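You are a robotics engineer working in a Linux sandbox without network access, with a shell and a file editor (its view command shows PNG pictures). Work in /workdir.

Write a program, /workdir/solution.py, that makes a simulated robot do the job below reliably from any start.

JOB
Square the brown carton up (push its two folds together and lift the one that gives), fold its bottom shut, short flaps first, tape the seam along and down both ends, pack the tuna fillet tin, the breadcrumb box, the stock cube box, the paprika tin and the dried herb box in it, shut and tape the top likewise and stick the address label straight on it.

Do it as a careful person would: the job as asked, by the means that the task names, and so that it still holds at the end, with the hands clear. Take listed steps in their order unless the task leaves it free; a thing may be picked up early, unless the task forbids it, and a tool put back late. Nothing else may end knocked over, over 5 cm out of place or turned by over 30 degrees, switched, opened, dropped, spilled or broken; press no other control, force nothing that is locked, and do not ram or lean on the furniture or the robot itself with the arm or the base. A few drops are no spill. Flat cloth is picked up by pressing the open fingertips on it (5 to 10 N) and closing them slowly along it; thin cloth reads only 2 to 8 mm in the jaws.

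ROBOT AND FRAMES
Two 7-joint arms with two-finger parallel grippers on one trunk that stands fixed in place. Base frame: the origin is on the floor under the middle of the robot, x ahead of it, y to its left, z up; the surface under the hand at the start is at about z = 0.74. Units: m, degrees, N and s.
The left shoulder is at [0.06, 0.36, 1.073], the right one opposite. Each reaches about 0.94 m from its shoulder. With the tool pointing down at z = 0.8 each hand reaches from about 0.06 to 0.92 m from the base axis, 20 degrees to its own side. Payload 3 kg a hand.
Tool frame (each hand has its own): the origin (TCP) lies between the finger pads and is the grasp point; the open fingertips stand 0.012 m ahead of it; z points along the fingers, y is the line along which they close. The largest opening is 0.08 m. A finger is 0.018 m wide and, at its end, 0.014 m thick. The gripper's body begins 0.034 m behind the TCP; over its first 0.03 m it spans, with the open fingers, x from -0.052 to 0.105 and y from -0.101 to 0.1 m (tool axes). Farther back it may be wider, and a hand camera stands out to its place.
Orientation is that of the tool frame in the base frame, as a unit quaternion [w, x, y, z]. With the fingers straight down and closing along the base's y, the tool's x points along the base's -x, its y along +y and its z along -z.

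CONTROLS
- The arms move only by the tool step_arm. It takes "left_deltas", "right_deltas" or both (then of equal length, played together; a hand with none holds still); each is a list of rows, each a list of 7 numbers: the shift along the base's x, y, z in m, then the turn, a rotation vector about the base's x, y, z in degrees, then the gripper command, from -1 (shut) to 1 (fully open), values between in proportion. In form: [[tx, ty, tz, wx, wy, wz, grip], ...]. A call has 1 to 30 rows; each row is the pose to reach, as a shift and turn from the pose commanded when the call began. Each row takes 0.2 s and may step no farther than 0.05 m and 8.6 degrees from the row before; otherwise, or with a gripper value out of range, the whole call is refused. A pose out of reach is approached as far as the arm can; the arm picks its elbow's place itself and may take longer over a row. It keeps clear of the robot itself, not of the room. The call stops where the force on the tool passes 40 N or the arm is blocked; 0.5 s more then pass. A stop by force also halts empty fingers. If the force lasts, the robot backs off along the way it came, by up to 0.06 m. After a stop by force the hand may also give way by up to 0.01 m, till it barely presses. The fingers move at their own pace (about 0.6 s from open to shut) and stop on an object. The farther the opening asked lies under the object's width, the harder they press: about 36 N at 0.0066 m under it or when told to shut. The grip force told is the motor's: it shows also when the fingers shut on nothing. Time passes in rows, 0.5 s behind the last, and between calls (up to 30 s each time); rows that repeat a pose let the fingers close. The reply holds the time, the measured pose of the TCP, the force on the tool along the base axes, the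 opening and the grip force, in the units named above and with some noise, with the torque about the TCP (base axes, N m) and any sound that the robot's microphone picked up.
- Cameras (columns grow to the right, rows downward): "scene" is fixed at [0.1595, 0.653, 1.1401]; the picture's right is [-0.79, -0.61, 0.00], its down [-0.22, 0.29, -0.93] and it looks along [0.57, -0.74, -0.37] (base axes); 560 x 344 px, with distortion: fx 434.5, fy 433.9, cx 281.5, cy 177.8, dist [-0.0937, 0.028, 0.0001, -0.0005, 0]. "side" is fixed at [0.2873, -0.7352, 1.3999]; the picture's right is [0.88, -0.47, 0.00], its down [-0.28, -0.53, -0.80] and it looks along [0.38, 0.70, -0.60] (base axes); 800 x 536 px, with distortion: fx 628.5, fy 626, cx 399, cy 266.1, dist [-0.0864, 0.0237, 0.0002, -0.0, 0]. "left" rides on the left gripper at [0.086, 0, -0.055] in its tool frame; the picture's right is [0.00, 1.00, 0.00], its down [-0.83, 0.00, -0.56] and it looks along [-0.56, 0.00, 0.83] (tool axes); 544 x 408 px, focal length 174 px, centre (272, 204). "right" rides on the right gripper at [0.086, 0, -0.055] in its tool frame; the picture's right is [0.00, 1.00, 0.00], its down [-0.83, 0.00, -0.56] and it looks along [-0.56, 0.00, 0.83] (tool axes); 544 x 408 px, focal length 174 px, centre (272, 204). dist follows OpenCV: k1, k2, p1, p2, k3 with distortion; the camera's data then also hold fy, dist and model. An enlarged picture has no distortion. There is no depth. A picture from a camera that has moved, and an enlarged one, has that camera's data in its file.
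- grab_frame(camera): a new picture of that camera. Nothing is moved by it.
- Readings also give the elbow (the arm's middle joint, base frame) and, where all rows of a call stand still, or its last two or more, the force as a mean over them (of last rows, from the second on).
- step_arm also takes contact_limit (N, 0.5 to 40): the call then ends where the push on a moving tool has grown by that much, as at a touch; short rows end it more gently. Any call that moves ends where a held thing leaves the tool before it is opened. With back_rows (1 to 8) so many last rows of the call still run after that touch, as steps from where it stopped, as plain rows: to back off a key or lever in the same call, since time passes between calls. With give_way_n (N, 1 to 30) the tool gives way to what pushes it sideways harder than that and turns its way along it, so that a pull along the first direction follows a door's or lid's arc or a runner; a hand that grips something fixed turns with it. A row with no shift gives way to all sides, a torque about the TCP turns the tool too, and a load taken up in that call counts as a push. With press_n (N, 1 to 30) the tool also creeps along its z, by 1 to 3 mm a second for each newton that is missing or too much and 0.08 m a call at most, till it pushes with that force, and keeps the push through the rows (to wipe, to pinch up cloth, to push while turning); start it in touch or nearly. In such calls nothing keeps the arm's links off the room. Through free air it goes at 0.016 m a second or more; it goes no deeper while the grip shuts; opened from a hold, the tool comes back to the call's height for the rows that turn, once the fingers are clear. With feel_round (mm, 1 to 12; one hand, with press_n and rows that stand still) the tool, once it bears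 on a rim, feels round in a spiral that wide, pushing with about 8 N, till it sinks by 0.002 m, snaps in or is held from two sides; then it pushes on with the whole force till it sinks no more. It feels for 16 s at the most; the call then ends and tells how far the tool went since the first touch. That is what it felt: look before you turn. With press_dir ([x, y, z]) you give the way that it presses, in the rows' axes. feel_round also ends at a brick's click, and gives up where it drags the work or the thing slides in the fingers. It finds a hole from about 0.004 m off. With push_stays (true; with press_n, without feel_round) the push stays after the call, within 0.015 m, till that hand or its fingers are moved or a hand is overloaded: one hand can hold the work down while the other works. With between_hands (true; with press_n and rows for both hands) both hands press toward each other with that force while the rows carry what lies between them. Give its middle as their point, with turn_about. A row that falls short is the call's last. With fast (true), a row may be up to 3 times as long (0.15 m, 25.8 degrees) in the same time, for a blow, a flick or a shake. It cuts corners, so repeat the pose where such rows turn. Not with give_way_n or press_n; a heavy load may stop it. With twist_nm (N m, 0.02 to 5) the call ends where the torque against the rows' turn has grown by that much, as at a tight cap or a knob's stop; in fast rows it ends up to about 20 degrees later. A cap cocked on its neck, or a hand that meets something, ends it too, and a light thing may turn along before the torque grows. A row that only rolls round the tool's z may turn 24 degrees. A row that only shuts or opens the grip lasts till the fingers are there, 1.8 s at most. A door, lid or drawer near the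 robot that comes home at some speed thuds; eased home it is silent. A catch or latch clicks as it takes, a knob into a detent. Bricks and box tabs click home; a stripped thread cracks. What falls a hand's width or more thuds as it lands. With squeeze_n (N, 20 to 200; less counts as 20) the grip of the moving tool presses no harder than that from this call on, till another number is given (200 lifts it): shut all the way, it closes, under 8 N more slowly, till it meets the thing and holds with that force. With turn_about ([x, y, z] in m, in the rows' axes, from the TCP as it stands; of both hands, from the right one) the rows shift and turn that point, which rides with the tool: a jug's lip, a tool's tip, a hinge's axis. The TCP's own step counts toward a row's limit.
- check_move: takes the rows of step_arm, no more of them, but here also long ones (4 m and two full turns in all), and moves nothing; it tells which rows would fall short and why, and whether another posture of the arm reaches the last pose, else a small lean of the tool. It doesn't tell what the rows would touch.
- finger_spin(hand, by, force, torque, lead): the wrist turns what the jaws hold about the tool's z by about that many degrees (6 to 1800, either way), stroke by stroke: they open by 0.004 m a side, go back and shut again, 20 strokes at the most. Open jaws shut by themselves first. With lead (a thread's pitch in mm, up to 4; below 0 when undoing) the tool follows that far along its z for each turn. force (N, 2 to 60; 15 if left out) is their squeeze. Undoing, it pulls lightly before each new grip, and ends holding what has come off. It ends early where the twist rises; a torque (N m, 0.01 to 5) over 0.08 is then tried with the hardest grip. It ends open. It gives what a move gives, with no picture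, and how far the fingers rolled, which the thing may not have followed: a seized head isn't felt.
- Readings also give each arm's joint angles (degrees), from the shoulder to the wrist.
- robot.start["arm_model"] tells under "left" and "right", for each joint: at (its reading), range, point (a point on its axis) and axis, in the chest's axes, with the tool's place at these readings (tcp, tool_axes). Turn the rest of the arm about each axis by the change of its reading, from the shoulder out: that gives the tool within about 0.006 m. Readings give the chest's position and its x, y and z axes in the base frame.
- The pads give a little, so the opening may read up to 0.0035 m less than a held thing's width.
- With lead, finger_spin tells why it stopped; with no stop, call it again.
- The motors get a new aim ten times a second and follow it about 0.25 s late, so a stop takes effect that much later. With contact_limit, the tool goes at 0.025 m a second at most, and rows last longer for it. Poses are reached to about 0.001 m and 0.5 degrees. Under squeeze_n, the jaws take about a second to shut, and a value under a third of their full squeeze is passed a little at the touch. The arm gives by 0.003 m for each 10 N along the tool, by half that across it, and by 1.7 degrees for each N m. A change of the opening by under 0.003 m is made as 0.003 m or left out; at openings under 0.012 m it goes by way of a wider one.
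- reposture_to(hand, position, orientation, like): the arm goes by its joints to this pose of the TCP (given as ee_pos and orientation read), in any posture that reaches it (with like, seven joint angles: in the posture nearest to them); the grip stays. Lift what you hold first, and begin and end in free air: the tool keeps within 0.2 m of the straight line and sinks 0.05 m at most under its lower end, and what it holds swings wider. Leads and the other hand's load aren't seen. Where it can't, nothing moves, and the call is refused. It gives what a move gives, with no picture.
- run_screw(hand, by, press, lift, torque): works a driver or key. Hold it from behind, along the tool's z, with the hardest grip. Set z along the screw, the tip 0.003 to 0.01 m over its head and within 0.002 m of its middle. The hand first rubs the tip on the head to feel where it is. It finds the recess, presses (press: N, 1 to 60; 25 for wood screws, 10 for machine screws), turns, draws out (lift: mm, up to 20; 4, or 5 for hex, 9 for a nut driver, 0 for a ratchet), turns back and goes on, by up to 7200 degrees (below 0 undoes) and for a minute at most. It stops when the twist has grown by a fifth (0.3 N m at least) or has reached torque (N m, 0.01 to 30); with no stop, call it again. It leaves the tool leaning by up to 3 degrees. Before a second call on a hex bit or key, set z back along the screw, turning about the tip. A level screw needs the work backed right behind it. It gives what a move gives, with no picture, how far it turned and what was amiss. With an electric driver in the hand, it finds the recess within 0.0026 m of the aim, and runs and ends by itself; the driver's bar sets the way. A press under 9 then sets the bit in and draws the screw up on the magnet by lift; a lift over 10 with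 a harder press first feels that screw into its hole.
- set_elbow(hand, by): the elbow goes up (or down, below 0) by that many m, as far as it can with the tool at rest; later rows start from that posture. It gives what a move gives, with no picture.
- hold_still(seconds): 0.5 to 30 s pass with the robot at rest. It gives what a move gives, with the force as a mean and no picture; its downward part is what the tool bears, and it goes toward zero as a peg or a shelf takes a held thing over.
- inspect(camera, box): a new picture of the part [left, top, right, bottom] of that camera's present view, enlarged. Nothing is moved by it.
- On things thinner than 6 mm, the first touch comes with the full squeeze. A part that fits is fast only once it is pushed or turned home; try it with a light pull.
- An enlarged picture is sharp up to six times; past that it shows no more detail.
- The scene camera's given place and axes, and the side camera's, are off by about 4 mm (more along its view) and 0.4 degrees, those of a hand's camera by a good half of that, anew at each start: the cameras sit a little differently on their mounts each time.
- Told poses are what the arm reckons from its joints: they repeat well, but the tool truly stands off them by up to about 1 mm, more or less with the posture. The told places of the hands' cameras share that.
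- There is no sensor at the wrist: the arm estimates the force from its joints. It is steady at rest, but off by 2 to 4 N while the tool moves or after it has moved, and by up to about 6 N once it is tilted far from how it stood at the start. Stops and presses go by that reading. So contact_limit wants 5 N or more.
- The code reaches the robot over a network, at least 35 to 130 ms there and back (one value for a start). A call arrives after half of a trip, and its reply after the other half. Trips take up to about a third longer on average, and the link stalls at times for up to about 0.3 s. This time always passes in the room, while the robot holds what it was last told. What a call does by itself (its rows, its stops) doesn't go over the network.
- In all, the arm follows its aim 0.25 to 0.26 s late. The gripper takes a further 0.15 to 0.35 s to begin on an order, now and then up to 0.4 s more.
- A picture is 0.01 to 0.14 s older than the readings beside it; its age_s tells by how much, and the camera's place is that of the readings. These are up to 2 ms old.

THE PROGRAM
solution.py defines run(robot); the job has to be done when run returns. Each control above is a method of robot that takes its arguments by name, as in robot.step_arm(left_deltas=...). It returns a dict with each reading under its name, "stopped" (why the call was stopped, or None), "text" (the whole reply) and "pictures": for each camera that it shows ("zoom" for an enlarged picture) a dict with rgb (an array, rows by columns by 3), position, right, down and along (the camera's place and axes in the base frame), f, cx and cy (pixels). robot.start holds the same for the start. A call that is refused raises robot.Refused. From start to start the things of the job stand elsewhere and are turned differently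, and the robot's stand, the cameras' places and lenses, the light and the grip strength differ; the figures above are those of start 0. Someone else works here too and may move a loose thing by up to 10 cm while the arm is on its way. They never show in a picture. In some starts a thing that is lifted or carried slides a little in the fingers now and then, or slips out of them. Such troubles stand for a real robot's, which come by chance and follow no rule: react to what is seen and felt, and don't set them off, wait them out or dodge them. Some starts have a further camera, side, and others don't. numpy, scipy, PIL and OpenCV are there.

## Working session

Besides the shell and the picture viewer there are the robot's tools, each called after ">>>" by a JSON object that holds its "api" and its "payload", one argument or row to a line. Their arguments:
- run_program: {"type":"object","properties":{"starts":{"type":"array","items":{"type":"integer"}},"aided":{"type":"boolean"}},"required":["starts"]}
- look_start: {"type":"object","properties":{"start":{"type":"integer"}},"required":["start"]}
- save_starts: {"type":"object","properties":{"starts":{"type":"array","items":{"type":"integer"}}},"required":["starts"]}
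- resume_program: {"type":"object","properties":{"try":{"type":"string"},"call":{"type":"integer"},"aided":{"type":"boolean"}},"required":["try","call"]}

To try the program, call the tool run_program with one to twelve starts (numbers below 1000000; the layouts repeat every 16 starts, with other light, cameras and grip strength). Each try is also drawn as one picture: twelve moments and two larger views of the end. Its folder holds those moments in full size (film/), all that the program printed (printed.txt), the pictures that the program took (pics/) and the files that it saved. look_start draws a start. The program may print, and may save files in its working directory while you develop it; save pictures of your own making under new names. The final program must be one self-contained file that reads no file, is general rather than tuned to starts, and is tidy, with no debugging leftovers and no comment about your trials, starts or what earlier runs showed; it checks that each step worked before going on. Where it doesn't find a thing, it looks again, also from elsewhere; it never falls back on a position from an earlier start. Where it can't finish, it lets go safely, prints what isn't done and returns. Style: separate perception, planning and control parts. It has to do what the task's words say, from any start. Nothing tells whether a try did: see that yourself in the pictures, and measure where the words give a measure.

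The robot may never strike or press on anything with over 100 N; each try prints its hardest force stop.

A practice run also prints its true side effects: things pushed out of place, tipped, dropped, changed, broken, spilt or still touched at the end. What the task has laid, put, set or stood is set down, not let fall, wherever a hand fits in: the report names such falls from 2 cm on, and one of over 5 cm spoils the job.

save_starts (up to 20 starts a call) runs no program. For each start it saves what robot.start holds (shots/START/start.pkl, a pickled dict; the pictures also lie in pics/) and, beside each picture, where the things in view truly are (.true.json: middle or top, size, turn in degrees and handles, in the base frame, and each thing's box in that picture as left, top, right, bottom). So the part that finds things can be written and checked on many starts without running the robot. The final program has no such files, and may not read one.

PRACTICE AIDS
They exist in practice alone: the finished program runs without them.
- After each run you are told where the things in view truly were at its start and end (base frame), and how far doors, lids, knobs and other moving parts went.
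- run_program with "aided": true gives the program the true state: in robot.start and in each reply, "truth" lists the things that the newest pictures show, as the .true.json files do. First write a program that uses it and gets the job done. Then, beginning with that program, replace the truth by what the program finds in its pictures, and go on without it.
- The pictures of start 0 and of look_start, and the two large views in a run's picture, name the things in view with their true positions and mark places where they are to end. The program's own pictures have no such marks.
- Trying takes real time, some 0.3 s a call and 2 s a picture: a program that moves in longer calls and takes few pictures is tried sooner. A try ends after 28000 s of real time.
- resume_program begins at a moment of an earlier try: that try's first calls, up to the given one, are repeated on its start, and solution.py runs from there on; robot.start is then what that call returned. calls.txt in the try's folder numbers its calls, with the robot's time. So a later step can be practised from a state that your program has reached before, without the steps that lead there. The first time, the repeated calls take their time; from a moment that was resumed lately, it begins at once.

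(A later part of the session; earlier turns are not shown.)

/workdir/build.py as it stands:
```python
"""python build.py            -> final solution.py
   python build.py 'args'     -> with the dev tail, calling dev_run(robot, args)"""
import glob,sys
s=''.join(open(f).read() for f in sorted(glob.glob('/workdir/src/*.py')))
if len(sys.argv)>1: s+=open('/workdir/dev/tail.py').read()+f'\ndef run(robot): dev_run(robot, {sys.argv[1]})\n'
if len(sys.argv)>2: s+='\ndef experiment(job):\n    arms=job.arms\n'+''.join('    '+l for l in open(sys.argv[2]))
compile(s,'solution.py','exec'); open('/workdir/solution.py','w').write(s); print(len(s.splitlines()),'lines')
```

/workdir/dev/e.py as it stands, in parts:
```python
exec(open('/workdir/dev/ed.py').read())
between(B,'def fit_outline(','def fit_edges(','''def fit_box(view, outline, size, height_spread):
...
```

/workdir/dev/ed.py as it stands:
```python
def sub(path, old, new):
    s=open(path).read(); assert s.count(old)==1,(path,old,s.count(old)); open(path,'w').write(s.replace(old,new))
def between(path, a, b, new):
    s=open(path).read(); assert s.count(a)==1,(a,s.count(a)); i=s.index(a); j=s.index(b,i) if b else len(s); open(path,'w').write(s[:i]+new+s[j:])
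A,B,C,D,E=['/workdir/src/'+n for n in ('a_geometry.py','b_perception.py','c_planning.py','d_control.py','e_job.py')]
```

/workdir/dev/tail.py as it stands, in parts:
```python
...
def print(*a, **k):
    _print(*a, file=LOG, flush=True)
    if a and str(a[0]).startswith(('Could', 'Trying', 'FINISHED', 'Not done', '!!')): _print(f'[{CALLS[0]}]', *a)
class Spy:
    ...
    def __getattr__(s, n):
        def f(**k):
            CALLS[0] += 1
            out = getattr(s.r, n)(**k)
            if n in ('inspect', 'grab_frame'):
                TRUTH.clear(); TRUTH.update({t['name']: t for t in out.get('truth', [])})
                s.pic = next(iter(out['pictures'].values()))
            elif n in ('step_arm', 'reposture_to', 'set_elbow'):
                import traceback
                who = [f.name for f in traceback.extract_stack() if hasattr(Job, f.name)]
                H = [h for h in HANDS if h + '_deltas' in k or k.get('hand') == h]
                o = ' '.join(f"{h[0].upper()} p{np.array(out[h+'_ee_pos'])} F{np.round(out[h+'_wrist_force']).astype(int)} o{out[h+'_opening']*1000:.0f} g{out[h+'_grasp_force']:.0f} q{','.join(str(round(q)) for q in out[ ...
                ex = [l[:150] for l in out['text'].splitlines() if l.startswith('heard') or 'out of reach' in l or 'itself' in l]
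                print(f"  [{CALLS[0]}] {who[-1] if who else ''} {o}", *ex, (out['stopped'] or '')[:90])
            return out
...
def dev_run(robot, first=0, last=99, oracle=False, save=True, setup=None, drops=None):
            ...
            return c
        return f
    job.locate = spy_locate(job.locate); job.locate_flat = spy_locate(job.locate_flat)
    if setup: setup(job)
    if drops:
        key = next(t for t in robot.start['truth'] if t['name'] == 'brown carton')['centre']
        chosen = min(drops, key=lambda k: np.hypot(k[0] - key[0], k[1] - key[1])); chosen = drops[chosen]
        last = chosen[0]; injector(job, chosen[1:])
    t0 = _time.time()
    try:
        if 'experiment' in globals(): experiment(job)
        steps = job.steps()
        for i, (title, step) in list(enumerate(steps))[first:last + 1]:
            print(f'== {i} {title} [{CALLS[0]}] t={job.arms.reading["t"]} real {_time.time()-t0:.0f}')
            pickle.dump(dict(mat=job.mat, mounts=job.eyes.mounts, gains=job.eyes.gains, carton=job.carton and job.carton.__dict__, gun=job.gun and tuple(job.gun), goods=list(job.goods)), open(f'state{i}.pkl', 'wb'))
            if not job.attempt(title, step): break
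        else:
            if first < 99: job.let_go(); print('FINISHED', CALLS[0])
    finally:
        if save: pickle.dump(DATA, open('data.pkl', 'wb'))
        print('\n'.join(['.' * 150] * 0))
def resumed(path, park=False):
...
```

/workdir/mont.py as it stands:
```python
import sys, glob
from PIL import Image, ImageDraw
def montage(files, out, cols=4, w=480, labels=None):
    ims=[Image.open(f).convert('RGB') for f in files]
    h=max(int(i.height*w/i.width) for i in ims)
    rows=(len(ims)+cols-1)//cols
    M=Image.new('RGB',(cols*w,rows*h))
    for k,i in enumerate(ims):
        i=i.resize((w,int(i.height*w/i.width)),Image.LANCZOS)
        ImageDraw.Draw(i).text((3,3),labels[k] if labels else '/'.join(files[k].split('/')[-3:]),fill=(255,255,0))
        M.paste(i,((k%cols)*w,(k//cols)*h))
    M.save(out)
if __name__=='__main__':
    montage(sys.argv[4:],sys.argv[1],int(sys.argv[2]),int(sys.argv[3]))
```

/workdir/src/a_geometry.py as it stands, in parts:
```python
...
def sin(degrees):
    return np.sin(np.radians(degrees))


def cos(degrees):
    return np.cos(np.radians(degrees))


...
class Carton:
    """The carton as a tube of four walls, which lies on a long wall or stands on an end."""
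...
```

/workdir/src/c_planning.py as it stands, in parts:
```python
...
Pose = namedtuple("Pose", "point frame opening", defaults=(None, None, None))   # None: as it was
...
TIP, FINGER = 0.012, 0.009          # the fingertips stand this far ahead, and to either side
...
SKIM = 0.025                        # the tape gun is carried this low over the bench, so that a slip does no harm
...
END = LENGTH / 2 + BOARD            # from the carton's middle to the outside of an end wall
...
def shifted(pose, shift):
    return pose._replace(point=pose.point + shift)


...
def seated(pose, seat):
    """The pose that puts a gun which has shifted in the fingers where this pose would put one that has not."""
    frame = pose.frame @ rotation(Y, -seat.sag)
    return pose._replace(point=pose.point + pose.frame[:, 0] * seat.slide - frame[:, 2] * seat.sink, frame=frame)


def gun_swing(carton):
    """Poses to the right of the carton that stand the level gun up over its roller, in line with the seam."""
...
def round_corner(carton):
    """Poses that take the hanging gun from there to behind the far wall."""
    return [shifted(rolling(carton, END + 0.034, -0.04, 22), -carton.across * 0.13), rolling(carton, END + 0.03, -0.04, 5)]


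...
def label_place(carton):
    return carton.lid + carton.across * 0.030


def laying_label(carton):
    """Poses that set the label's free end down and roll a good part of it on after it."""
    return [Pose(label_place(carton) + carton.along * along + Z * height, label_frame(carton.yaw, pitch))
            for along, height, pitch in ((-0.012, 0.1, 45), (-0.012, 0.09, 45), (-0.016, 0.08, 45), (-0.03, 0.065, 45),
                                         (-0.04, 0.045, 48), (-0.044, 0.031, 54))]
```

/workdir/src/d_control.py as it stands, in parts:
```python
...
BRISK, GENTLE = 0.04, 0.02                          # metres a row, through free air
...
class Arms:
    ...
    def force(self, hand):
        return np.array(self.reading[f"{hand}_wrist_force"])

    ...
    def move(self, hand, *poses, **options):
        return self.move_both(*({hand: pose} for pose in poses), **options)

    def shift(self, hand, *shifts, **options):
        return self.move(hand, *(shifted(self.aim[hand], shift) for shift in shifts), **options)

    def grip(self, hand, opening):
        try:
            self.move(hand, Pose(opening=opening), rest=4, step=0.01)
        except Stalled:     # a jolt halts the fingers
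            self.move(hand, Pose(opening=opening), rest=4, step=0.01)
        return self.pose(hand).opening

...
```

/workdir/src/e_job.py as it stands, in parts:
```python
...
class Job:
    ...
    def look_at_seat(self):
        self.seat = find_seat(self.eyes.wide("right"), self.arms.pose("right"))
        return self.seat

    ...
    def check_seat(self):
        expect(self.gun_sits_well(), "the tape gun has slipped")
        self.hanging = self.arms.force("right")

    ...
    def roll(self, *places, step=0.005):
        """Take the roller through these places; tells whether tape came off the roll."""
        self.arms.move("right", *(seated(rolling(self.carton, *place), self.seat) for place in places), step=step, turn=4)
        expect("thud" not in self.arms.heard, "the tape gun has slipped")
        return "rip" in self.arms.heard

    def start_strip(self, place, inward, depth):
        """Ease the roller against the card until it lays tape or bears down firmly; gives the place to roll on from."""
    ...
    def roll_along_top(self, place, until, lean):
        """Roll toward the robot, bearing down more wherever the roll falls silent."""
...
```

```bash
cd /workdir; for d in runs/09[47]_start* runs/088_start*; do echo $d $(grep -m1 -o "take_gun.* o22 g[0-9]*" $d/log.txt | grep -o "g[0-9]*$") $(grep "find_seat" $d/log.txt | awk '{gsub(/[\[\]]/," "); printf "%.0f/%.0f ", $3, $4*1000}' | cut -c1-150); done
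```

```text
runs/094_start136 g40 1/-1 -0/-2 -0/-3 -5/-6
runs/094_start137 g44 -0/-4 -1/-5 -0/-5 -2/-7 -0/-3 0/-4 0/-4 -0/-4 -2/-7 -1/-4
runs/094_start138 g45 -1/-1 -1/-2 -1/-2 -3/-4 -1/-2 -0/-0 -0/-0 -0/-0 -2/-2 -1/-1
runs/094_start139 g29 -1/-3 -0/-3 -0/-3 -4/-7 -1/-3 0/-3 0/-3 0/-3 -3/-6 -1/-3
runs/094_start140 g24 -0/-3 -0/-3 -1/-3 -2/-5 -1/-4 -0/-3 0/-3 0/-3 -1/-5 -1/-4
runs/094_start141 g44 0/-3 0/-3 0/-3 -3/-6 1/-1 1/-2 1/-2 0/-2 -2/-5 0/-1
runs/094_start142 g45 -1/-3 -0/-3 -1/-4 -3/-7 -1/-3 -1/-4 0/-3 0/-3 -2/-6 -1/-3
runs/094_start143 g32 0/-1 0/0 0/0 0/0 0/0 0/-2 -1/-3 -1/-3 -3/-5 0/-0 0/-2 0/-2 0/-2 -2/-4 0/-1
runs/094_start144 g39 -1/20 -1/20 -0/20 -11/13 -6/21 -0/-3 -0/-3 -1/-4 -3/-7 -1/-4
runs/094_start145 g31 0/-3 -0/-5 -0/-5 -3/-7 -0/-4 -0/-3 0/-4 0/-4 -2/-7 -1/-4
runs/094_start146 g39 -0/-3 -0/-3 -0/-3 -4/-7 -1/-3
runs/094_start147 g26 1/-1 0/-3 0/-3 -4/-6 0/-3 1/-1 1/-2 0/-2 -2/-4 0/-3
runs/097_start148 g25 -0/-2 -0/-3 -0/-3 -6/-8 0/-2 -1/-2 -1/-4 -0/-3 0/-3 -0/-3 -6/-8 0/-2 0/-2 -2/-5
runs/097_start149 g32 0/-3 -0/-4 -0/-4 -5/-7 0/-3 0/-3 -0/-3 -0/-2 -0/-2 -0/-3 -7/-8 -0/-2 -0/-3 -1/-3
runs/097_start150 g40 0/-3 -1/-4 -1/-4 -4/-7 0/-3 0/-2 -1/-4 0/-2 0/-2 0/-2 -5/-7 1/-2 1/-1 -0/-3
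runs/097_start151 g23 -0/-3 -0/-4 -0/-4 -2/-6 1/-2 0/-2 -1/-4 0/-1 -0/-3 0/-2 -5/-7 0/-1 0/-2 -2/-4
runs/097_start152 g32 0/-3 0/-3 1/-3 -6/-8 1/-2 0/-2 -0/-3 0/0 0/0 0/0 0/0
runs/097_start153 g38 0/-3 -0/-4 -0/-4 -3/-7 1/-2 1/-3 -1/-4 0/-3 0/-4 0/-4 -2/-7 1/-3 1/-3 -2/-5
runs/097_start154 g29 -0/-3 -1/-4 -1/-4 -6/-8 -0/-3 -0/-3 0/-3 -0/-4 0/-4 0/-4 -7/-10 0/-4 1/-4 5/-3
runs/097_start155 g35 0/-1 0/-2 -0/-2 -2/-5 1/-1 -0/-2 -0/-1 -1/-2 -0/-2 -0/-2 -3/-6 -0/-1 -1/-2 -2/-2
runs/097_start156 g20 10/-2 9/-2 10/-2 17/-0 10/-3 10/-3 9/-4 16/-1 9/-2 9/-3 8/-3 16/-2
runs/097_start157 g25 1/-3 0/0 0/0 0/0 0/0 0/0 0/0 1/-2 0/-3 0/-3 -3/-7 1/-1 0/-2 0/-2 0/-4 0/-4 0/-4 -3/-8 1/-4 0/-4 -0/-5
runs/097_start158 g43 0/-1 0/-2 -0/-2 -3/-5 -0/-2 -0/-2 0/-2 0/-2 1/-2 0/-2 -6/-8 1/-2 0/-2 0/-2
runs/097_start159 g29 0/-2 -0/-2 -0/-3 -2/-4 0/-1 -0/-2 -0/-2 -0/-2 1/-1 0/-1 -2/-4 0/-1 0/-1 -0/-2
runs/088_start124 g33 -0/-3 -1/-3 -1/-4 -3/-6 -1/-4 -0/-3 -0/-3 -0/-4 -3/-6 -0/-4
runs/088_start125 g40 0/-1 0/-2 0/-2 -3/-5 -1/-5 1/-1 0/-2 1/-1 -1/-4 -1/-5
runs/088_start126 g32 3/-4 3/-5 3/-5 1/-7 3/-4 -1/-5 -0/-4 -0/-5 -2/-8 0/-4
runs/088_start127 g21 1/-1 0/-1 0/-2 -1/-4 1/-2 0/-1 0/-1 0/-1 -1/-4 0/-2
runs/088_start128 g29 0/-2 0/-3 -0/-3 -2/-4 0/-3 -0/-2 0/-1 0/-1 -2/-4 -0/-2
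runs/088_start129 g35 0/-0 -1/-2 -1/-2 -3/-5 -1/-4 0/-1 0/-1 -0/-1 -2/-3 -1/-3
runs/088_start130 g32 -0/-6 -0/-7 -1/-8 -3/-10 -0/-5 -1/-7 -0/-7 -0/-7 -2/-9 -0/-5
runs/088_start131 g40 0/-2 -0/-3 -1/-3 -2/-5 -1/-3 0/-2 0/-2 -0/-3 -2/-5 -0/-3
runs/088_start132 g24 0/-1 0/-2 -0/-2 -5/-6 0/-2 0/-1 1/-0 1/-0 -2/-4 -0/-2
runs/088_start133 g30 1/-3 -0/-5 -0/-5 -3/-8 -1/-4 -0/-3 -0/-3 0/-3 -2/-6 -0/-3
runs/088_start134 g32 0/-2 -0/-2 -0/-3 -3/-5 -1/-3 0/-4 -0/-4 0/-4 -2/-6 -1/-4
runs/088_start135 g22 2/-3 1/-4 2/-4 -4/-7 2/-1 2/-2 2/-3 2/-2 -1/-6 4/-1 1/-3 2/-3 2/-3 -1/-6 3/-2
```

```bash
cd /workdir; for s in 088_start127 088_start135 097_start151 097_start158; do echo "--- $s"; grep -A24 -m1 "lay_tape" runs/$s/log.txt | sed 's/ q[-0-9,]*//' | cut -c1-110 | head -24; done; grep -B22 -A3 "Trying again" runs/088_start135/log.txt | sed 's/ q[-0-9,]*//' | cut -c1-130 | head -60
```

```text
--- 088_start127
  [102] lay_tape R p[ 0.609 -0.509  0.953] F[ 0 -5 -1] o22 g21 
  [103] lay_tape R p[ 0.622 -0.479  0.956] F[ 0 -8 -2] o22 g21 
   find_seat [104] [ 0.999 -0.001  0.001]
  [105] lay_tape R p[ 0.794 -0.323  1.05 ] F[-2 -5 -2] o22 g20 
   find_seat [106] [ 0.165 -0.001  0.   ]
  [107] roll R p[ 0.786 -0.322  1.048] F[-1 -6 -2] o22 g21 
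  [108] roll R p[ 0.778 -0.321  1.048] F[-2 -6 -2] o22 g21 
  [109] roll R p[ 0.776 -0.321  1.048] F[-2 -6 -1] o22 g21 
  [110] roll R p[ 0.775 -0.322  1.048] F[-2 -7 -2] o22 g20 
  [111] roll R p[ 0.773 -0.321  1.048] F[ 1 -6 -1] o22 g21 
  [112] roll R p[ 0.771 -0.321  1.048] F[ 0 -5 -2] o22 g21 
  [113] roll R p[ 0.769 -0.321  1.048] F[ 3 -4 -2] o22 g21 heard: rip 
  [114] roll R p[ 0.768 -0.321  1.061] F[ 4 -6 -3] o22 g21 heard: rip 
  [115] roll R p[ 0.768 -0.321  1.079] F[ 4 -3 -2] o22 g21 
  [116] roll R p[ 0.767 -0.321  1.079] F[ 4 -4 -3] o22 g21 heard: rip 
  [117] roll R p[ 0.774 -0.321  1.086] F[-1 -5 -1] o22 g21 
   find_seat [118] [ 0.118 -0.002  0.   ]
  [119] roll R p[ 0.69  -0.319  1.101] F[ 0 -6 -3] o22 g21 
  [120] roll R p[ 0.69  -0.319  1.099] F[-1 -5 -3] o22 g21 
  [121] roll R p[ 0.69  -0.319  1.098] F[-2 -6 -3] o22 g21 
  [122] roll R p[ 0.69  -0.318  1.096] F[-2 -6 -1] o22 g21 
  [123] roll R p[ 0.69  -0.318  1.095] F[-1 -5  3] o22 g21 heard: rip 
  [124] roll R p[ 0.678 -0.319  1.095] F[ 0 -6  5] o22 g22 
  [125] roll R p[ 0.667 -0.319  1.095] F[ 2 -6  6] o22 g21 heard: rip 
--- 088_start135
  [102] lay_tape R p[ 0.609 -0.519  0.948] F[ 1 -2  0] o22 g22 
  [103] lay_tape R p[ 0.63  -0.483  0.956] F[ 3 -3 -1] o22 g22 
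   find_seat [104] [ 1.884 -0.003  0.   ]
  [105] lay_tape R p[ 0.797 -0.32   1.049] F[ 3 -1 -2] o22 g21 
   find_seat [106] [ 1.145 -0.004  0.   ]
  [107] roll R p[ 0.789 -0.319  1.048] F[ 4 -1 -2] o22 g22 
  [108] roll R p[ 0.782 -0.319  1.05 ] F[ 6 -2 -2] o22 g22 
  [109] roll R p[ 0.779 -0.319  1.049] F[ 4 -2 -2] o22 g22 
  [110] roll R p[ 0.778 -0.319  1.05 ] F[ 4 -2 -2] o22 g22 
  [111] roll R p[ 0.776 -0.32   1.049] F[ 6 -1 -1] o22 g22 
  [112] roll R p[ 0.775 -0.32   1.049] F[ 7 -1 -2] o22 g22 
  [113] roll R p[ 0.772 -0.32   1.049] F[ 8 -1 -2] o22 g22 
  [114] roll R p[ 0.77  -0.319  1.049] F[ 8  0 -3] o22 g22 
  [115] roll R p[ 0.769 -0.32   1.049] F[ 8  0 -1] o22 g22 heard: rip 
  [116] roll R p[ 0.768 -0.32   1.062] F[ 7  0 -2] o22 g22 
  [117] roll R p[ 0.768 -0.32   1.08 ] F[ 5 -1 -1] o22 g22 
  [118] roll R p[ 0.767 -0.32   1.08 ] F[ 6 -1 -1] o22 g22 heard: rip 
  [119] roll R p[ 0.774 -0.319  1.087] F[ 5 -1  1] o22 g22 
   find_seat [120] [ 1.539 -0.004  0.   ]
  [121] roll R p[ 0.693 -0.32   1.102] F[5 0 2] o22 g22 
  [122] roll R p[ 0.693 -0.32   1.1  ] F[5 0 1] o22 g22 
  [123] roll R p[ 0.693 -0.32   1.098] F[5 0 1] o22 g22 
  [124] roll R p[ 0.693 -0.32   1.098] F[4 0 2] o22 g22 
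  [125] roll R p[ 0.693 -0.32   1.097] F[ 4 -1  7] o22 g22 heard: rip 
--- 097_start151
  [102] lay_tape R p[ 0.611 -0.512  0.948] F[ 0  0 -5] o22 g23 
  [103] lay_tape R p[ 0.637 -0.475  0.956] F[ 0  2 -6] o22 g23 
   find_seat [104] [-0.272 -0.003  0.   ]
  [105] lay_tape R p[ 0.801 -0.308  1.049] F[-1 -1 -4] o22 g23 
   find_seat [106] [-0.292 -0.004  0.   ]
  [107] roll R p[ 0.792 -0.308  1.049] F[ 0  0 -6] o22 g23 
  [108] roll R p[ 0.785 -0.309  1.049] F[ 1 -1 -4] o22 g23 
  [109] roll R p[ 0.783 -0.309  1.048] F[ 0  1 -4] o22 g23 
  [110] roll R p[ 0.78  -0.308  1.049] F[ 1  2 -5] o22 g23 
  [111] roll R p[ 0.779 -0.309  1.049] F[ 1 -1 -5] o22 g23 
  [112] roll R p[ 0.778 -0.308  1.049] F[ 2  0 -4] o22 g23 
  [113] roll R p[ 0.775 -0.309  1.049] F[ 4  0 -4] o22 g23 heard: rip 
  [114] roll R p[ 0.775 -0.308  1.062] F[ 5  0 -6] o22 g23 
  [115] roll R p[ 0.775 -0.308  1.08 ] F[ 3 -1 -6] o22 g23 heard: rip 
  [116] roll R p[ 0.783 -0.309  1.086] F[ 0  1 -4] o22 g23 
   find_seat [117] [-0.216 -0.004  0.   ]
  [118] roll R p[ 0.696 -0.311  1.102] F[-1  1 -5] o22 g23 
  [119] roll R p[ 0.697 -0.31   1.1  ] F[ 1  0 -6] o22 g23 
  [120] roll R p[ 0.697 -0.31   1.098] F[ 0  0 -6] o22 g23 
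  [121] roll R p[ 0.697 -0.311  1.096] F[ 0  1 -5] o22 g23 
  [122] roll R p[ 0.696 -0.311  1.094] F[ 1  0 -3] o22 g23 
  [123] roll R p[ 0.696 -0.31   1.093] F[0 0 3] o22 g23 heard: rip 
  [124] roll R p[ 0.685 -0.311  1.093] F[2 1 1] o22 g23 
  [125] roll R p[ 0.673 -0.311  1.093] F[ 0 -1  3] o22 g23 heard: rip 
--- 097_start158
  [114] lay_tape R p[ 0.61  -0.532  0.946] F[-2 -1 -4] o22 g43 
  [115] lay_tape R p[ 0.626 -0.495  0.956] F[-2 -1 -2] o22 g43 
   find_seat [116] [ 0.254 -0.001  0.   ]
  [117] lay_tape R p[ 0.796 -0.335  1.048] F[-3 -1  0] o22 g43 
   find_seat [118] [ 0.123 -0.002  0.   ]
  [119] roll R p[ 0.787 -0.334  1.048] F[ 0  0 -2] o22 g43 
  [120] roll R p[ 0.779 -0.335  1.049] F[-1  0 -2] o22 g43 
  [121] roll R p[ 0.777 -0.334  1.048] F[-1  1 -2] o22 g43 
  [122] roll R p[ 0.776 -0.335  1.049] F[-1  1 -2] o22 g43 
  [123] roll R p[ 0.773 -0.334  1.049] F[-2  1 -2] o22 g43 
  [124] roll R p[ 0.772 -0.334  1.049] F[ 1  1 -1] o22 g43 
  [125] roll R p[ 0.77  -0.334  1.049] F[ 3  1 -2] o22 g43 
  [126] roll R p[ 0.768 -0.334  1.049] F[ 4  1 -1] o22 g43 heard: rip 
  [127] roll R p[ 0.768 -0.334  1.062] F[ 3  1 -2] o22 g43 
  [128] roll R p[ 0.767 -0.334  1.079] F[ 4  1 -3] o22 g43 heard: rip 
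  [129] roll R p[ 0.776 -0.334  1.086] F[-3  0 -2] o22 g43 
   find_seat [130] [-0.263 -0.002  0.   ]
  [131] roll R p[ 0.692 -0.332  1.102] F[ 0  1 -1] o22 g43 
  [132] roll R p[ 0.692 -0.332  1.1  ] F[-1  1 -1] o22 g43 
  [133] roll R p[ 0.692 -0.332  1.099] F[-1  0  0] o22 g43 
  [134] roll R p[ 0.691 -0.332  1.096] F[-1  1  0] o22 g43 
  [135] roll R p[ 0.692 -0.333  1.095] F[-2  1  2] o22 g43 
  [136] roll R p[ 0.691 -0.333  1.094] F[-2  1  7] o22 g43 heard: rip 
  [137] roll R p[ 0.68  -0.332  1.094] F[1 0 6] o22 g43 
  [138] roll R p[ 0.532 -0.32   1.078] F[ 4 -2  4] o22 g22 heard: rip 
  [139] roll R p[ 0.506 -0.319  1.07 ] F[5 0 4] o22 g23 heard: rip 
  [140] roll R p[ 0.482 -0.32   1.06 ] F[ 4 -2  2] o22 g22 
  [141] roll R p[ 0.47 -0.32  1.06] F[ 4 -1  2] o22 g22 heard: rip 
  [142] roll R p[ 0.459 -0.32   1.06 ] F[ 5 -2  5] o22 g22 heard: rip 
  [143] roll R p[ 0.447 -0.32   1.06 ] F[ 5 -2  4] o22 g22 
  [144] roll R p[ 0.435 -0.32   1.06 ] F[ 5 -1  4] o22 g22 heard: rip 
  [145] roll R p[ 0.424 -0.32   1.06 ] F[ 3 -2  6] o22 g21 heard: rip 
  [146] roll R p[ 0.413 -0.319  1.06 ] F[ 4 -1  6] o22 g21 
  [147] roll R p[ 0.379 -0.32   1.034] F[3 0 1] o22 g22 
  [148] roll R p[ 0.387 -0.32   1.033] F[ 4  0 -1] o22 g22 
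  [149] roll R p[ 0.389 -0.319  1.033] F[ 4  0 -1] o22 g22 
  [150] roll R p[ 0.391 -0.319  1.033] F[4 0 0] o22 g22 
  [151] roll R p[ 0.394 -0.32   1.033] F[4 0 0] o22 g22 
  [152] roll R p[ 0.395 -0.32   1.033] F[ 2 -1  0] o22 g22 
  [153] roll R p[ 0.397 -0.32   1.033] F[ 1 -1  1] o22 g22 
  [154] roll R p[ 0.398 -0.32   1.033] F[ 0 -1  1] o22 g22 heard: rip 
  [155] roll R p[ 0.4   -0.32   1.009] F[ 1 -1 -1] o22 g22 
  [156] roll R p[ 0.4   -0.32   1.008] F[ 0 -1  0] o22 g22 
  [157] roll R p[ 0.402 -0.32   1.008] F[-1 -1  0] o23 g22 
  [158] roll R p[ 0.404 -0.32   1.009] F[-1  0 -1] o23 g22 
  [159] roll R p[ 0.406 -0.32   1.008] F[-1  0 -1] o23 g22 
Trying again: the tape does not take.
  [160] withdraw_gun R p[ 0.396 -0.484  1.02 ] F[ 5  0 -2] o23 g22 heard: snap 
   find_seat [161] [-3.846 -0.007  0.   ]
  [162] skim R p[ 0.606 -0.549  0.864] F[-1 -1 -2] o22 g22 
```

```bash
cd /workdir; python - <<'EOF'
exec(open('/workdir/dev/ed.py').read())
sub('/workdir/dev/tail.py', """            out = getattr(s.r, n)(**k)
""", """            t0 = _time.time()
            try: out = getattr(s.r, n)(**k)
            except s.r.Refused as e:
                print(f'!! refused after {_time.time()-t0:.0f} s:', e); raise
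            s.took = _time.time() - t0
            if s.took > 40: print(f'!! slow call {s.took:.0f} s')
""")
EOF
cat > /tmp/exp.py <<'EOF'
spy=arms.robot
if arms.reading['t']>600:
    resumed('/workdir/runs/097_start149/state14.pkl')(job)
    carton=job.carton; path=laying_label(carton)
    def T(tag): print('!!',tag,f'{spy.took:.0f} s t={arms.reading["t"]}'); return spy.took
    def pics():
        r=spy.grab_frame(camera='left')
        print('!!',[{k:v for k,v in t.items() if k not in('box',)} for t in r.get('truth',[]) if 'label' in t['name']])
    arms.move("left", *path, step=0.005, turn=3, rest=3); T('path')
    arms.grip("left", 0.012); T('open')
    arms.shift("left", -carton.along * 0.03, step=0.003); slow=T('back')>25
    pics()
    if not slow:
        arms.shift("left", Z*0.005-carton.along*0.005, step=0.01); slow=T('back2')>25
    if slow:
        f=arms.aim['left'].frame
        for along in (-0.04,0,0.04):
            dab=Pose(label_place(carton)+carton.along*along+Z*(TIP*sin(54)+0.016*cos(54)),f,0.012)
            arms.move('left',shifted(dab,Z*0.02),shifted(dab,-Z*0.002),step=0.03); T(f'dab {along} F {arms.force("left")}')
            arms.move('left',shifted(dab,Z*0.02),step=0.03); s=T('up')
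            pics()
            if s<15: break
else:
    resumed('/workdir/runs/097_start156/state4.pkl')(job)
    job.carton=carton=Carton(0.6371,-0.3401,0.6,88.9,on_flaps=True,flaps=(90,)*4)
    arms.aim['left']=arms.aim['left']._replace(opening=0.06)
    arms.shift("right", *(Z * height for height in (0.004, 0.012, SKIM)), step=GENTLE, rest=1)
    job.look_at_seat()
    arms.move("right", *gun_swing(carton), step=GENTLE); job.check_seat()
    arms.move("right", *(seated(pose, job.seat) for pose in round_corner(carton)), step=0.01); job.check_seat()
    for lean in (5,12,20):
        job.roll((END + 0.022, -0.04, lean), step=GENTLE)
        try:
            p=job.start_strip((END + 0.014, -0.04, lean), (-1, 0, 0), 0.02); print('!! took at',lean,p[0]-END); break
        except Stalled as e:
            print('!! no', lean, arms.force('right')-job.hanging)
            job.look_at_seat()
            r=spy.inspect(camera='side' if 'side' in arms.robot.start['pictures'] else 'scene', box=[200,60,560,300])
            print('!!',[{k:v for k,v in t.items() if k not in('box',)} for t in r.get('truth',[]) if 'tape' in t['name']])
EOF
python build.py 'first=99' /tmp/exp.py
```

```text
2226 lines
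```

>>> {"api": "resume_program", "payload": {
  "try": "097_start156",
  "call": 106,
  "aided": true
}}

```text
start 156: the program ran to its end; ended at 278 s after 46 calls; force stops 0; side effects: rk carton back bottom is still touched; rk carton front bottom is still touched; rk gun is still touched; picture: runs/098_start156/film.png
truly, at the start (base frame, m): brown carton middle [0.678, -0.299, 0.744], turned -106.0 degrees; tuna fillet tin middle [0.596, 0.073, 0.753], turned -79.0 degrees; brown carton inside top [0.64, -0.288, 0.82], turned -106.0 degrees; breadcrumb box middle [0.712, 0.04, 0.756], turned 124.0 degrees; stock cube box middle [0.845, 0.116, 0.752], turned 122.0 degrees; paprika tin middle [0.572, -0.064, 0.755], turned 25.0 degrees; dried herb box middle [0.734, -0.083, 0.753], turned -177.0 degrees; address label middle [0.817, -0.008, 0.815], turned -91.0 degrees; brown carton back bottom flap middle [0.555, -0.419, 0.753], turned to 0.0 degrees (shut 90.0, open 0.0); brown carton right bottom flap middle [0.549, -0.454, 0.746], turned to -0.0 degrees (shut 90.0, open 0.0); brown carton front bottom flap middle [0.598, -0.276, 0.744], turned to 0.0 degrees (shut 90.0, open 0.0); brown carton left bottom flap middle [0.611, -0.243, 0.75], turned to 0.0 degrees (shut 90.0, open 0.0); brown carton back wall middle [0.636, -0.443, 0.753], turned to 178.0 degrees (shut 90.0, open 0.0); brown carton right wall middle [0.626, -0.477, 0.746], turned to 2.0 degrees (shut 90.0, open 0.0); brown carton left wall middle [0.688, -0.266, 0.75], turned to 2.0 degrees (shut 90.0, open 0.0); brown carton back top flap middle [0.716, -0.467, 0.753], turned to 0.0 degrees (shut 90.0, open 0.0)
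truly, at the end (base frame, m): brown carton middle [0.637, -0.263, 0.864], turned -180.0 degrees; tuna fillet tin middle [0.596, 0.073, 0.753], turned -79.0 degrees; brown carton inside top [0.637, -0.34, 0.903], turned -180.0 degrees; breadcrumb box middle [0.712, 0.04, 0.756], turned 124.0 degrees; stock cube box middle [0.845, 0.116, 0.752], turned 122.0 degrees; paprika tin middle [0.572, -0.064, 0.755], turned 25.0 degrees; dried herb box middle [0.734, -0.083, 0.753], turned -177.0 degrees; address label middle [0.817, -0.008, 0.815], turned -91.0 degrees; brown carton right bottom flap middle [0.562, -0.341, 0.905], turned to 89.7 degrees (shut 90.0, open 0.0); red tape gun middle [0.751, -0.337, 1.025], turned 0.0 degrees; brown carton right wall middle [0.524, -0.341, 0.863], turned to 88.9 degrees (shut 90.0, open 0.0); brown carton front bottom flap middle [0.637, -0.301, 0.909], turned to 90.0 degrees (shut 90.0, open 0.0); brown carton back bottom flap middle [0.634, -0.379, 0.909], turned to 90.0 degrees (shut 90.0, open 0.0); brown carton back wall middle [0.635, -0.417, 0.864], turned to 91.1 degrees (shut 90.0, open 0.0); brown carton left bottom flap middle [0.709, -0.339, 0.906], turned to 89.7 degrees (shut 90.0, open 0.0); brown carton right top flap middle [0.524, -0.341, 0.783], turned to 0.1 degrees (shut 90.0, open 0.0)
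truly, parts that move: brown carton back bottom flap turns from 90 (shut) to 0 (open) degrees: 0 at the start, -87.6 to 90.3 on the way, 90 at the end; brown carton right bottom flap turns from 90 (shut) to 0 (open) degrees: -0 at the start, -0 to 119.7 on the way, 89.7 at the end; brown carton front bottom flap turns from 90 (shut) to 0 (open) degrees: 0 at the start, -88.5 to 90.3 on the way, 90 at the end; brown carton left bottom flap turns from 90 (shut) to 0 (open) degrees: 0 at the start, 0 to 120.6 on the way, 89.7 at the end; brown carton back wall turns from 90 (shut) to 0 (open) degrees: 178 at the start, 45 to 178 on the way, 91.1 at the end; brown carton right wall turns from 90 (shut) to 0 (open) degrees: 2 at the start, 2 to 135 on the way, 88.9 at the end; brown carton left wall turns from 90 (shut) to 0 (open) degrees: 2 at the start, 2 to 88.9 on the way, 88.9 at the end; brown carton back top flap turns from 90 (shut) to 0 (open) degrees: 0 at the start, 0 to 5.2 on the way, 5.2 at the end
[18] !! no 5 [4.8 1.  0.3]
[20] !! [{'name': 'red tape gun', 'centre': [0.79, -0.337, 1.02], 'size': [0.307, 0.125, 0.058], 'yaw': -2.0, 'tilt': 90, 'foot_top_z': [0.858, 1.182], 'handles': [[0.758, -0.337, 1.11]]}]
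[31] !! no 12 [ 5.8  0.6 -0.3]
[33] !! [{'name': 'red tape gun', 'centre': [0.772, -0.338, 1.023], 'size': [0.307, 0.125, 0.058], 'yaw': -2.0, 'tilt': 89, 'foot_top_z': [0.858, 1.188], 'handles': [[0.73, -0.337, 1.108]]}]
[44] !! no 20 [4.8 1.8 0.8]
[46] !! [{'name': 'red tape gun', 'centre': [0.751, -0.337, 1.025], 'size': [0.307, 0.125, 0.058], 'yaw': 0.0, 'tilt': 90, 'foot_top_z': [0.859, 1.19], 'handles': [[0.696, -0.337, 1.102]]}]
```

```bash
cd /workdir; sed 's/ q[-0-9,]*//' runs/098_start156/log.txt | cut -c1-120 | grep -v "'name'"; ls runs/098_start156/pics | tail -12
```

```text
  [1]  R p[ 0.732 -0.691  0.796] F[ 0 -1 -5] o22 g20 
   find_seat [2] [ 1.649 -0.003  0.   ]
  [3]  R p[ 0.61  -0.539  0.947] F[ 0 -2 -4] o22 g20 
  [4]  R p[ 0.635 -0.504  0.956] F[-3 -3 -6] o22 g20 
   find_seat [5] [ 9.803 -0.001  0.002]
  [6]  R p[ 0.801 -0.34   1.05 ] F[-2 -2 -4] o22 g20 
   find_seat [7] [ 9.332 -0.002  0.001]
  [8] roll R p[ 0.792 -0.339  1.049] F[-3 -1 -5] o22 g20 
  [9] roll R p[ 0.785 -0.339  1.049] F[-1 -2 -4] o22 g20 
  [10] roll R p[ 0.782 -0.339  1.049] F[-1 -2 -5] o22 g20 
  [11] roll R p[ 0.781 -0.34   1.049] F[-1 -2 -6] o22 g20 
  [12] roll R p[ 0.779 -0.339  1.049] F[-1 -2 -6] o22 g20 
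  [13] roll R p[ 0.777 -0.34   1.048] F[ 1 -2 -5] o22 g20 
  [14] roll R p[ 0.776 -0.34   1.049] F[ 2 -2 -5] o22 g20 
  [15] roll R p[ 0.773 -0.339  1.05 ] F[ 3 -2 -3] o22 g20 
  [16] roll R p[ 0.772 -0.34   1.049] F[ 2 -1 -4] o22 g20 
  [17] roll R p[ 0.77  -0.339  1.049] F[ 2 -2 -5] o22 g20 
  [18] roll R p[ 0.768 -0.34   1.049] F[ 2 -2 -4] o23 g20 
!! no 5 [4.8 1.  0.3]
   find_seat [19] [ 9.634 -0.002  0.001]
  [21] roll R p[ 0.77 -0.34  1.05] F[-3 -2 -4] o22 g20 
  [22] roll R p[ 0.762 -0.34   1.051] F[-2 -1 -5] o22 g20 
  [23] roll R p[ 0.76 -0.34  1.05] F[-2 -2 -5] o22 g20 
  [24] roll R p[ 0.759 -0.339  1.05 ] F[-1 -4 -5] o22 g20 
  [25] roll R p[ 0.757 -0.339  1.051] F[ 0 -2 -6] o22 g20 
  [26] roll R p[ 0.755 -0.34   1.051] F[ 2 -1 -7] o22 g20 
  [27] roll R p[ 0.753 -0.34   1.051] F[ 4 -2 -6] o22 g20 
  [28] roll R p[ 0.751 -0.34   1.051] F[ 4 -2 -6] o22 g20 
  [29] roll R p[ 0.75  -0.34   1.051] F[ 4 -2 -5] o22 g20 
  [30] roll R p[ 0.747 -0.34   1.051] F[ 4 -1 -4] o22 g20 
  [31] roll R p[ 0.746 -0.34   1.051] F[ 4 -2 -5] o23 g20 
!! no 12 [ 5.8  0.6 -0.3]
   find_seat [32] [ 9.117 -0.002  0.002]
  [34] roll R p[ 0.745 -0.34   1.049] F[-3 -2 -5] o22 g20 
  [35] roll R p[ 0.737 -0.34   1.049] F[-1 -2 -5] o22 g20 
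  [36] roll R p[ 0.735 -0.339  1.049] F[-2 -2 -5] o22 g20 
  [37] roll R p[ 0.733 -0.34   1.049] F[ 1 -2 -4] o22 g20 
  [38] roll R p[ 0.732 -0.34   1.049] F[ 2 -2 -4] o22 g20 
  [39] roll R p[ 0.731 -0.34   1.049] F[ 3 -1 -6] o22 g20 
  [40] roll R p[ 0.728 -0.339  1.049] F[ 3 -2 -5] o22 g20 
  [41] roll R p[ 0.727 -0.34   1.049] F[ 3 -2 -5] o22 g20 
  [42] roll R p[ 0.725 -0.339  1.049] F[ 3 -2 -4] o22 g20 
  [43] roll R p[ 0.723 -0.34   1.049] F[ 3 -2 -5] o23 g20 
  [44] roll R p[ 0.72  -0.34   1.049] F[ 2 -1 -4] o23 g20 
!! no 20 [4.8 1.8 0.8]
   find_seat [45] [ 8.315 -0.003  0.   ]

155_right.json
155_right.png
156_zoom.json
156_zoom.png
168_right.json
168_right.png
169_zoom.json
169_zoom.png
182_right.json
182_right.png
183_zoom.json
183_zoom.png
```

```bash
cd /workdir; python mont.py v/a.png 2 700 runs/098_start156/pics/{155_right,156_zoom,182_right,183_zoom}.png; ls runs/098_start156/film
```

```text
00_0s.png
01_23s.png
02_46s.png
03_58s.png
04_78s.png
05_100s.png
06_119s.png
07_140s.png
08_170s.png
09_196s.png
10_243s.png
11_278s.png
```

View /workdir/v/a.png

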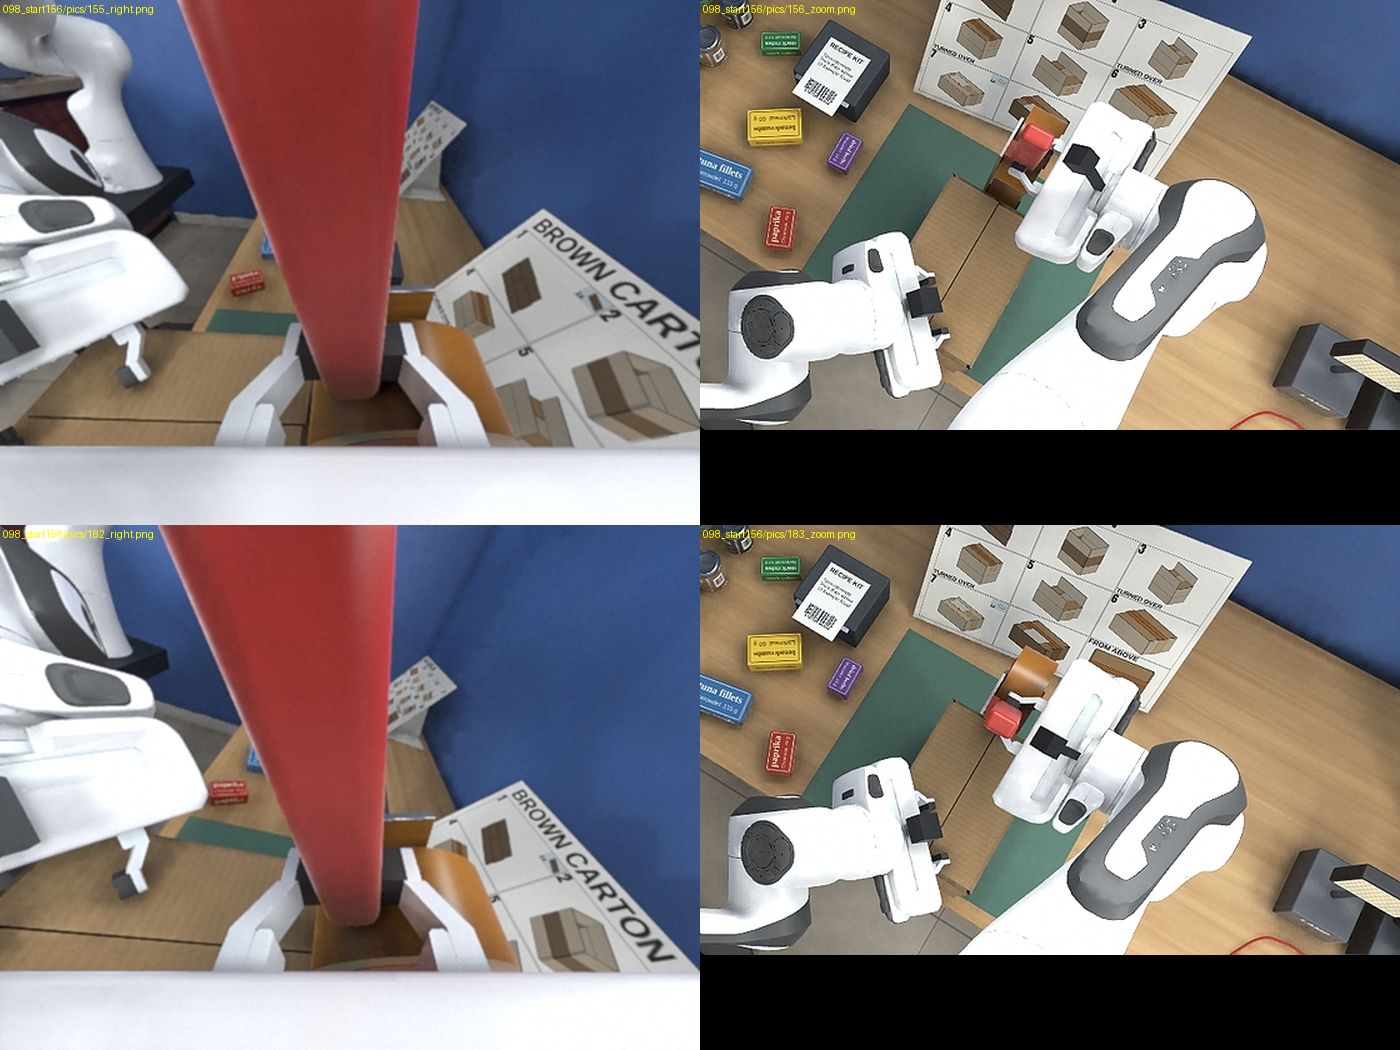

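```bash
cd /workdir; cat > /tmp/exp.py <<'EOF'
spy=arms.robot
resumed('/workdir/runs/097_start156/state4.pkl')(job)
job.carton=carton=Carton(0.6371,-0.3401,0.6,88.9,on_flaps=True,flaps=(90,)*4)
arms.aim['left']=arms.aim['left']._replace(opening=0.06)
arms.shift("right", *(Z * height for height in (0.004, 0.012, SKIM)), step=GENTLE, rest=1)
arms.move("right", *gun_swing(carton), step=GENTLE); job.check_seat()
arms.move("right", *(seated(pose, job.seat) for pose in round_corner(carton)), step=0.01); job.check_seat()
job.roll((END + 0.022, -0.04, 5), step=GENTLE)
print('!! press', job.roll((END +0.012, -0.04, 5),(END +0.006, -0.04, 5),(END, -0.04, 5)), arms.force('right')-job.hanging)
for h in (-0.036,-0.032,-0.027,-0.02,-0.015,-0.009,-0.007):
    print('!! roll', h, job.roll((END, h, 5)), arms.force('right')-job.hanging)
print('!! off',job.roll((END+0.009, -0.002, 5)), arms.heard)
job.check_seat()
job.roll((END + 0.006, 0.013, 10), (END, 0.017, 15), (END - 0.012, 0.017, 25)); print('!!',arms.heard)
place = job.start_strip((END - 0.012, 0.015, 25), (0, -1, 0), 0.022); print('!! top',place, arms.heard)
place = job.roll_along_top(place, 0.02, 25)
spy.inspect(camera='side', box=[200,60,560,300])
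EOF
python build.py 'first=99' /tmp/exp.py
```

```text
2204 lines
```

>>> {"api": "resume_program", "payload": {
  "try": "097_start156",
  "call": 106,
  "aided": false
}}

```text
start 156: the program ran to its end; ended at 278 s after 32 calls; force stops 0; side effects: rk carton back bottom is still touched; rk carton front bottom is still touched; rk gun is still touched; picture: runs/099_start156/film.png
truly, at the start (base frame, m): brown carton middle [0.678, -0.299, 0.744], turned -106.0 degrees; tuna fillet tin middle [0.596, 0.073, 0.753], turned -79.0 degrees; brown carton inside top [0.64, -0.288, 0.82], turned -106.0 degrees; breadcrumb box middle [0.712, 0.04, 0.756], turned 124.0 degrees; stock cube box middle [0.845, 0.116, 0.752], turned 122.0 degrees; paprika tin middle [0.572, -0.064, 0.755], turned 25.0 degrees; dried herb box middle [0.734, -0.083, 0.753], turned -177.0 degrees; address label middle [0.817, -0.008, 0.815], turned -91.0 degrees; brown carton back bottom flap middle [0.555, -0.419, 0.753], turned to 0.0 degrees (shut 90.0, open 0.0); brown carton right bottom flap middle [0.549, -0.454, 0.746], turned to -0.0 degrees (shut 90.0, open 0.0); brown carton front bottom flap middle [0.598, -0.276, 0.744], turned to 0.0 degrees (shut 90.0, open 0.0); brown carton left bottom flap middle [0.611, -0.243, 0.75], turned to 0.0 degrees (shut 90.0, open 0.0); brown carton back wall middle [0.636, -0.443, 0.753], turned to 178.0 degrees (shut 90.0, open 0.0); brown carton right wall middle [0.626, -0.477, 0.746], turned to 2.0 degrees (shut 90.0, open 0.0); brown carton left wall middle [0.688, -0.266, 0.75], turned to 2.0 degrees (shut 90.0, open 0.0); brown carton back top flap middle [0.716, -0.467, 0.753], turned to 0.0 degrees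 (shut 90.0, open 0.0)
truly, at the end (base frame, m): brown carton middle [0.637, -0.263, 0.863], turned -180.0 degrees; tuna fillet tin middle [0.596, 0.073, 0.753], turned -79.0 degrees; breadcrumb box middle [0.712, 0.04, 0.756], turned 124.0 degrees; stock cube box middle [0.845, 0.116, 0.752], turned 122.0 degrees; paprika tin middle [0.572, -0.064, 0.755], turned 25.0 degrees; dried herb box middle [0.734, -0.083, 0.753], turned -177.0 degrees; address label middle [0.817, -0.008, 0.815], turned -91.0 degrees; brown carton right bottom flap middle [0.562, -0.341, 0.905], turned to 90.0 degrees (shut 90.0, open 0.0); red tape gun middle [0.645, -0.338, 1.071], turned 0.0 degrees; brown carton right wall middle [0.524, -0.34, 0.863], turned to 88.9 degrees (shut 90.0, open 0.0); brown carton front bottom flap middle [0.637, -0.301, 0.909], turned to 90.3 degrees (shut 90.0, open 0.0); brown carton back bottom flap middle [0.635, -0.378, 0.909], turned to 90.3 degrees (shut 90.0, open 0.0); brown carton back wall middle [0.635, -0.416, 0.863], turned to 91.1 degrees (shut 90.0, open 0.0); brown carton left bottom flap middle [0.71, -0.339, 0.905], turned to 90.0 degrees (shut 90.0, open 0.0); brown carton right top flap middle [0.524, -0.34, 0.783], turned to 0.1 degrees (shut 90.0, open 0.0); brown carton back top flap middle [0.635, -0.416, 0.78], turned to 0.1 degrees (shut 90.0, open 0.0)
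truly, parts that move: brown carton back bottom flap turns from 90 (shut) to 0 (open) degrees: 0 at the start, 0 to 90.3 on the way, 90.3 at the end; brown carton right bottom flap turns from 90 (shut) to 0 (open) degrees: -0 at the start, -0 to 90 on the way, 90 at the end; brown carton front bottom flap turns from 90 (shut) to 0 (open) degrees: 0 at the start, 0 to 90.3 on the way, 90.3 at the end; brown carton left bottom flap turns from 90 (shut) to 0 (open) degrees: 0 at the start, 0 to 90 on the way, 90 at the end; brown carton back wall turns from 90 (shut) to 0 (open) degrees: 178 at the start, 91.1 to 178 on the way, 91.1 at the end; brown carton right wall turns from 90 (shut) to 0 (open) degrees: 2 at the start, 2 to 88.9 on the way, 88.9 at the end; brown carton left wall turns from 90 (shut) to 0 (open) degrees: 2 at the start, 2 to 2 on the way, 2 at the end; brown carton back top flap turns from 90 (shut) to 0 (open) degrees: 0 at the start, 0 to 0.1 on the way, 0.1 at the end
[8] !! press False [ 3.3 -0.5 -1. ]
[9] !! roll -0.036 False [ 4.5  0.2 -2. ]
[10] !! roll -0.032 False [ 4.2 -1.  -2.6]
[11] !! roll -0.027 False [ 4.   0.5 -1.2]
[12] !! roll -0.02 False [ 3.4 -0.8  0.1]
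[13] !! roll -0.015 False [ 3.6  0.1 -1. ]
[14] !! roll -0.009 False [ 3.  -0.3 -1.6]
[15] !! roll -0.007 False [ 2.5 -1.  -0.2]
[16] !! off False 
[18] !! 
[24] !! top [ 0.102  0.004 25.   ] heard: rip
```

```bash
cd /workdir; sed 's/ q[-0-9,]*//' runs/099_start156/log.txt | cut -c1-120 | tail -22
```

```text
  [15] roll R p[ 0.771 -0.34   1.082] F[ 0 -3 -5] o22 g20 
!! roll -0.007 False [ 2.5 -1.  -0.2]
  [16] roll R p[ 0.78  -0.339  1.088] F[-3 -1 -5] o22 g20 
!! off False 
   find_seat [17] [ 9.673 -0.002  0.002]
  [18] roll R p[ 0.696 -0.34   1.104] F[-3 -3 -6] o22 g20 
!! 
  [19] roll R p[ 0.696 -0.34   1.101] F[-2 -2 -4] o22 g20 
  [20] roll R p[ 0.696 -0.34   1.099] F[-1 -3 -4] o22 g21 
  [21] roll R p[ 0.696 -0.341  1.097] F[-2 -2 -3] o22 g20 
  [22] roll R p[ 0.696 -0.34   1.095] F[-2 -2 -3] o22 g20 
  [23] roll R p[ 0.696 -0.34   1.094] F[-3 -2  0] o22 g20 
  [24] roll R p[ 0.696 -0.34   1.094] F[-3 -3  6] o22 g20 heard: rip 
!! top [ 0.102  0.004 25.   ] heard: rip
  [25] roll R p[ 0.684 -0.34   1.093] F[ 0 -2  4] o22 g20 
  [26] roll R p[ 0.673 -0.34   1.093] F[ 1 -1  4] o22 g20 heard: rip 
  [27] roll R p[ 0.662 -0.34   1.093] F[ 0 -2  4] o22 g20 heard: rip 
  [28] roll R p[ 0.65  -0.34   1.093] F[-1 -2  4] o22 g20 
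  [29] roll R p[ 0.638 -0.341  1.093] F[-1 -2  3] o22 g20 heard: rip 
  [30] roll R p[ 0.627 -0.34   1.093] F[-1 -1  4] o22 g21 
  [31] roll R p[ 0.615 -0.341  1.093] F[-1 -2  4] o22 g20 heard: rip 
```

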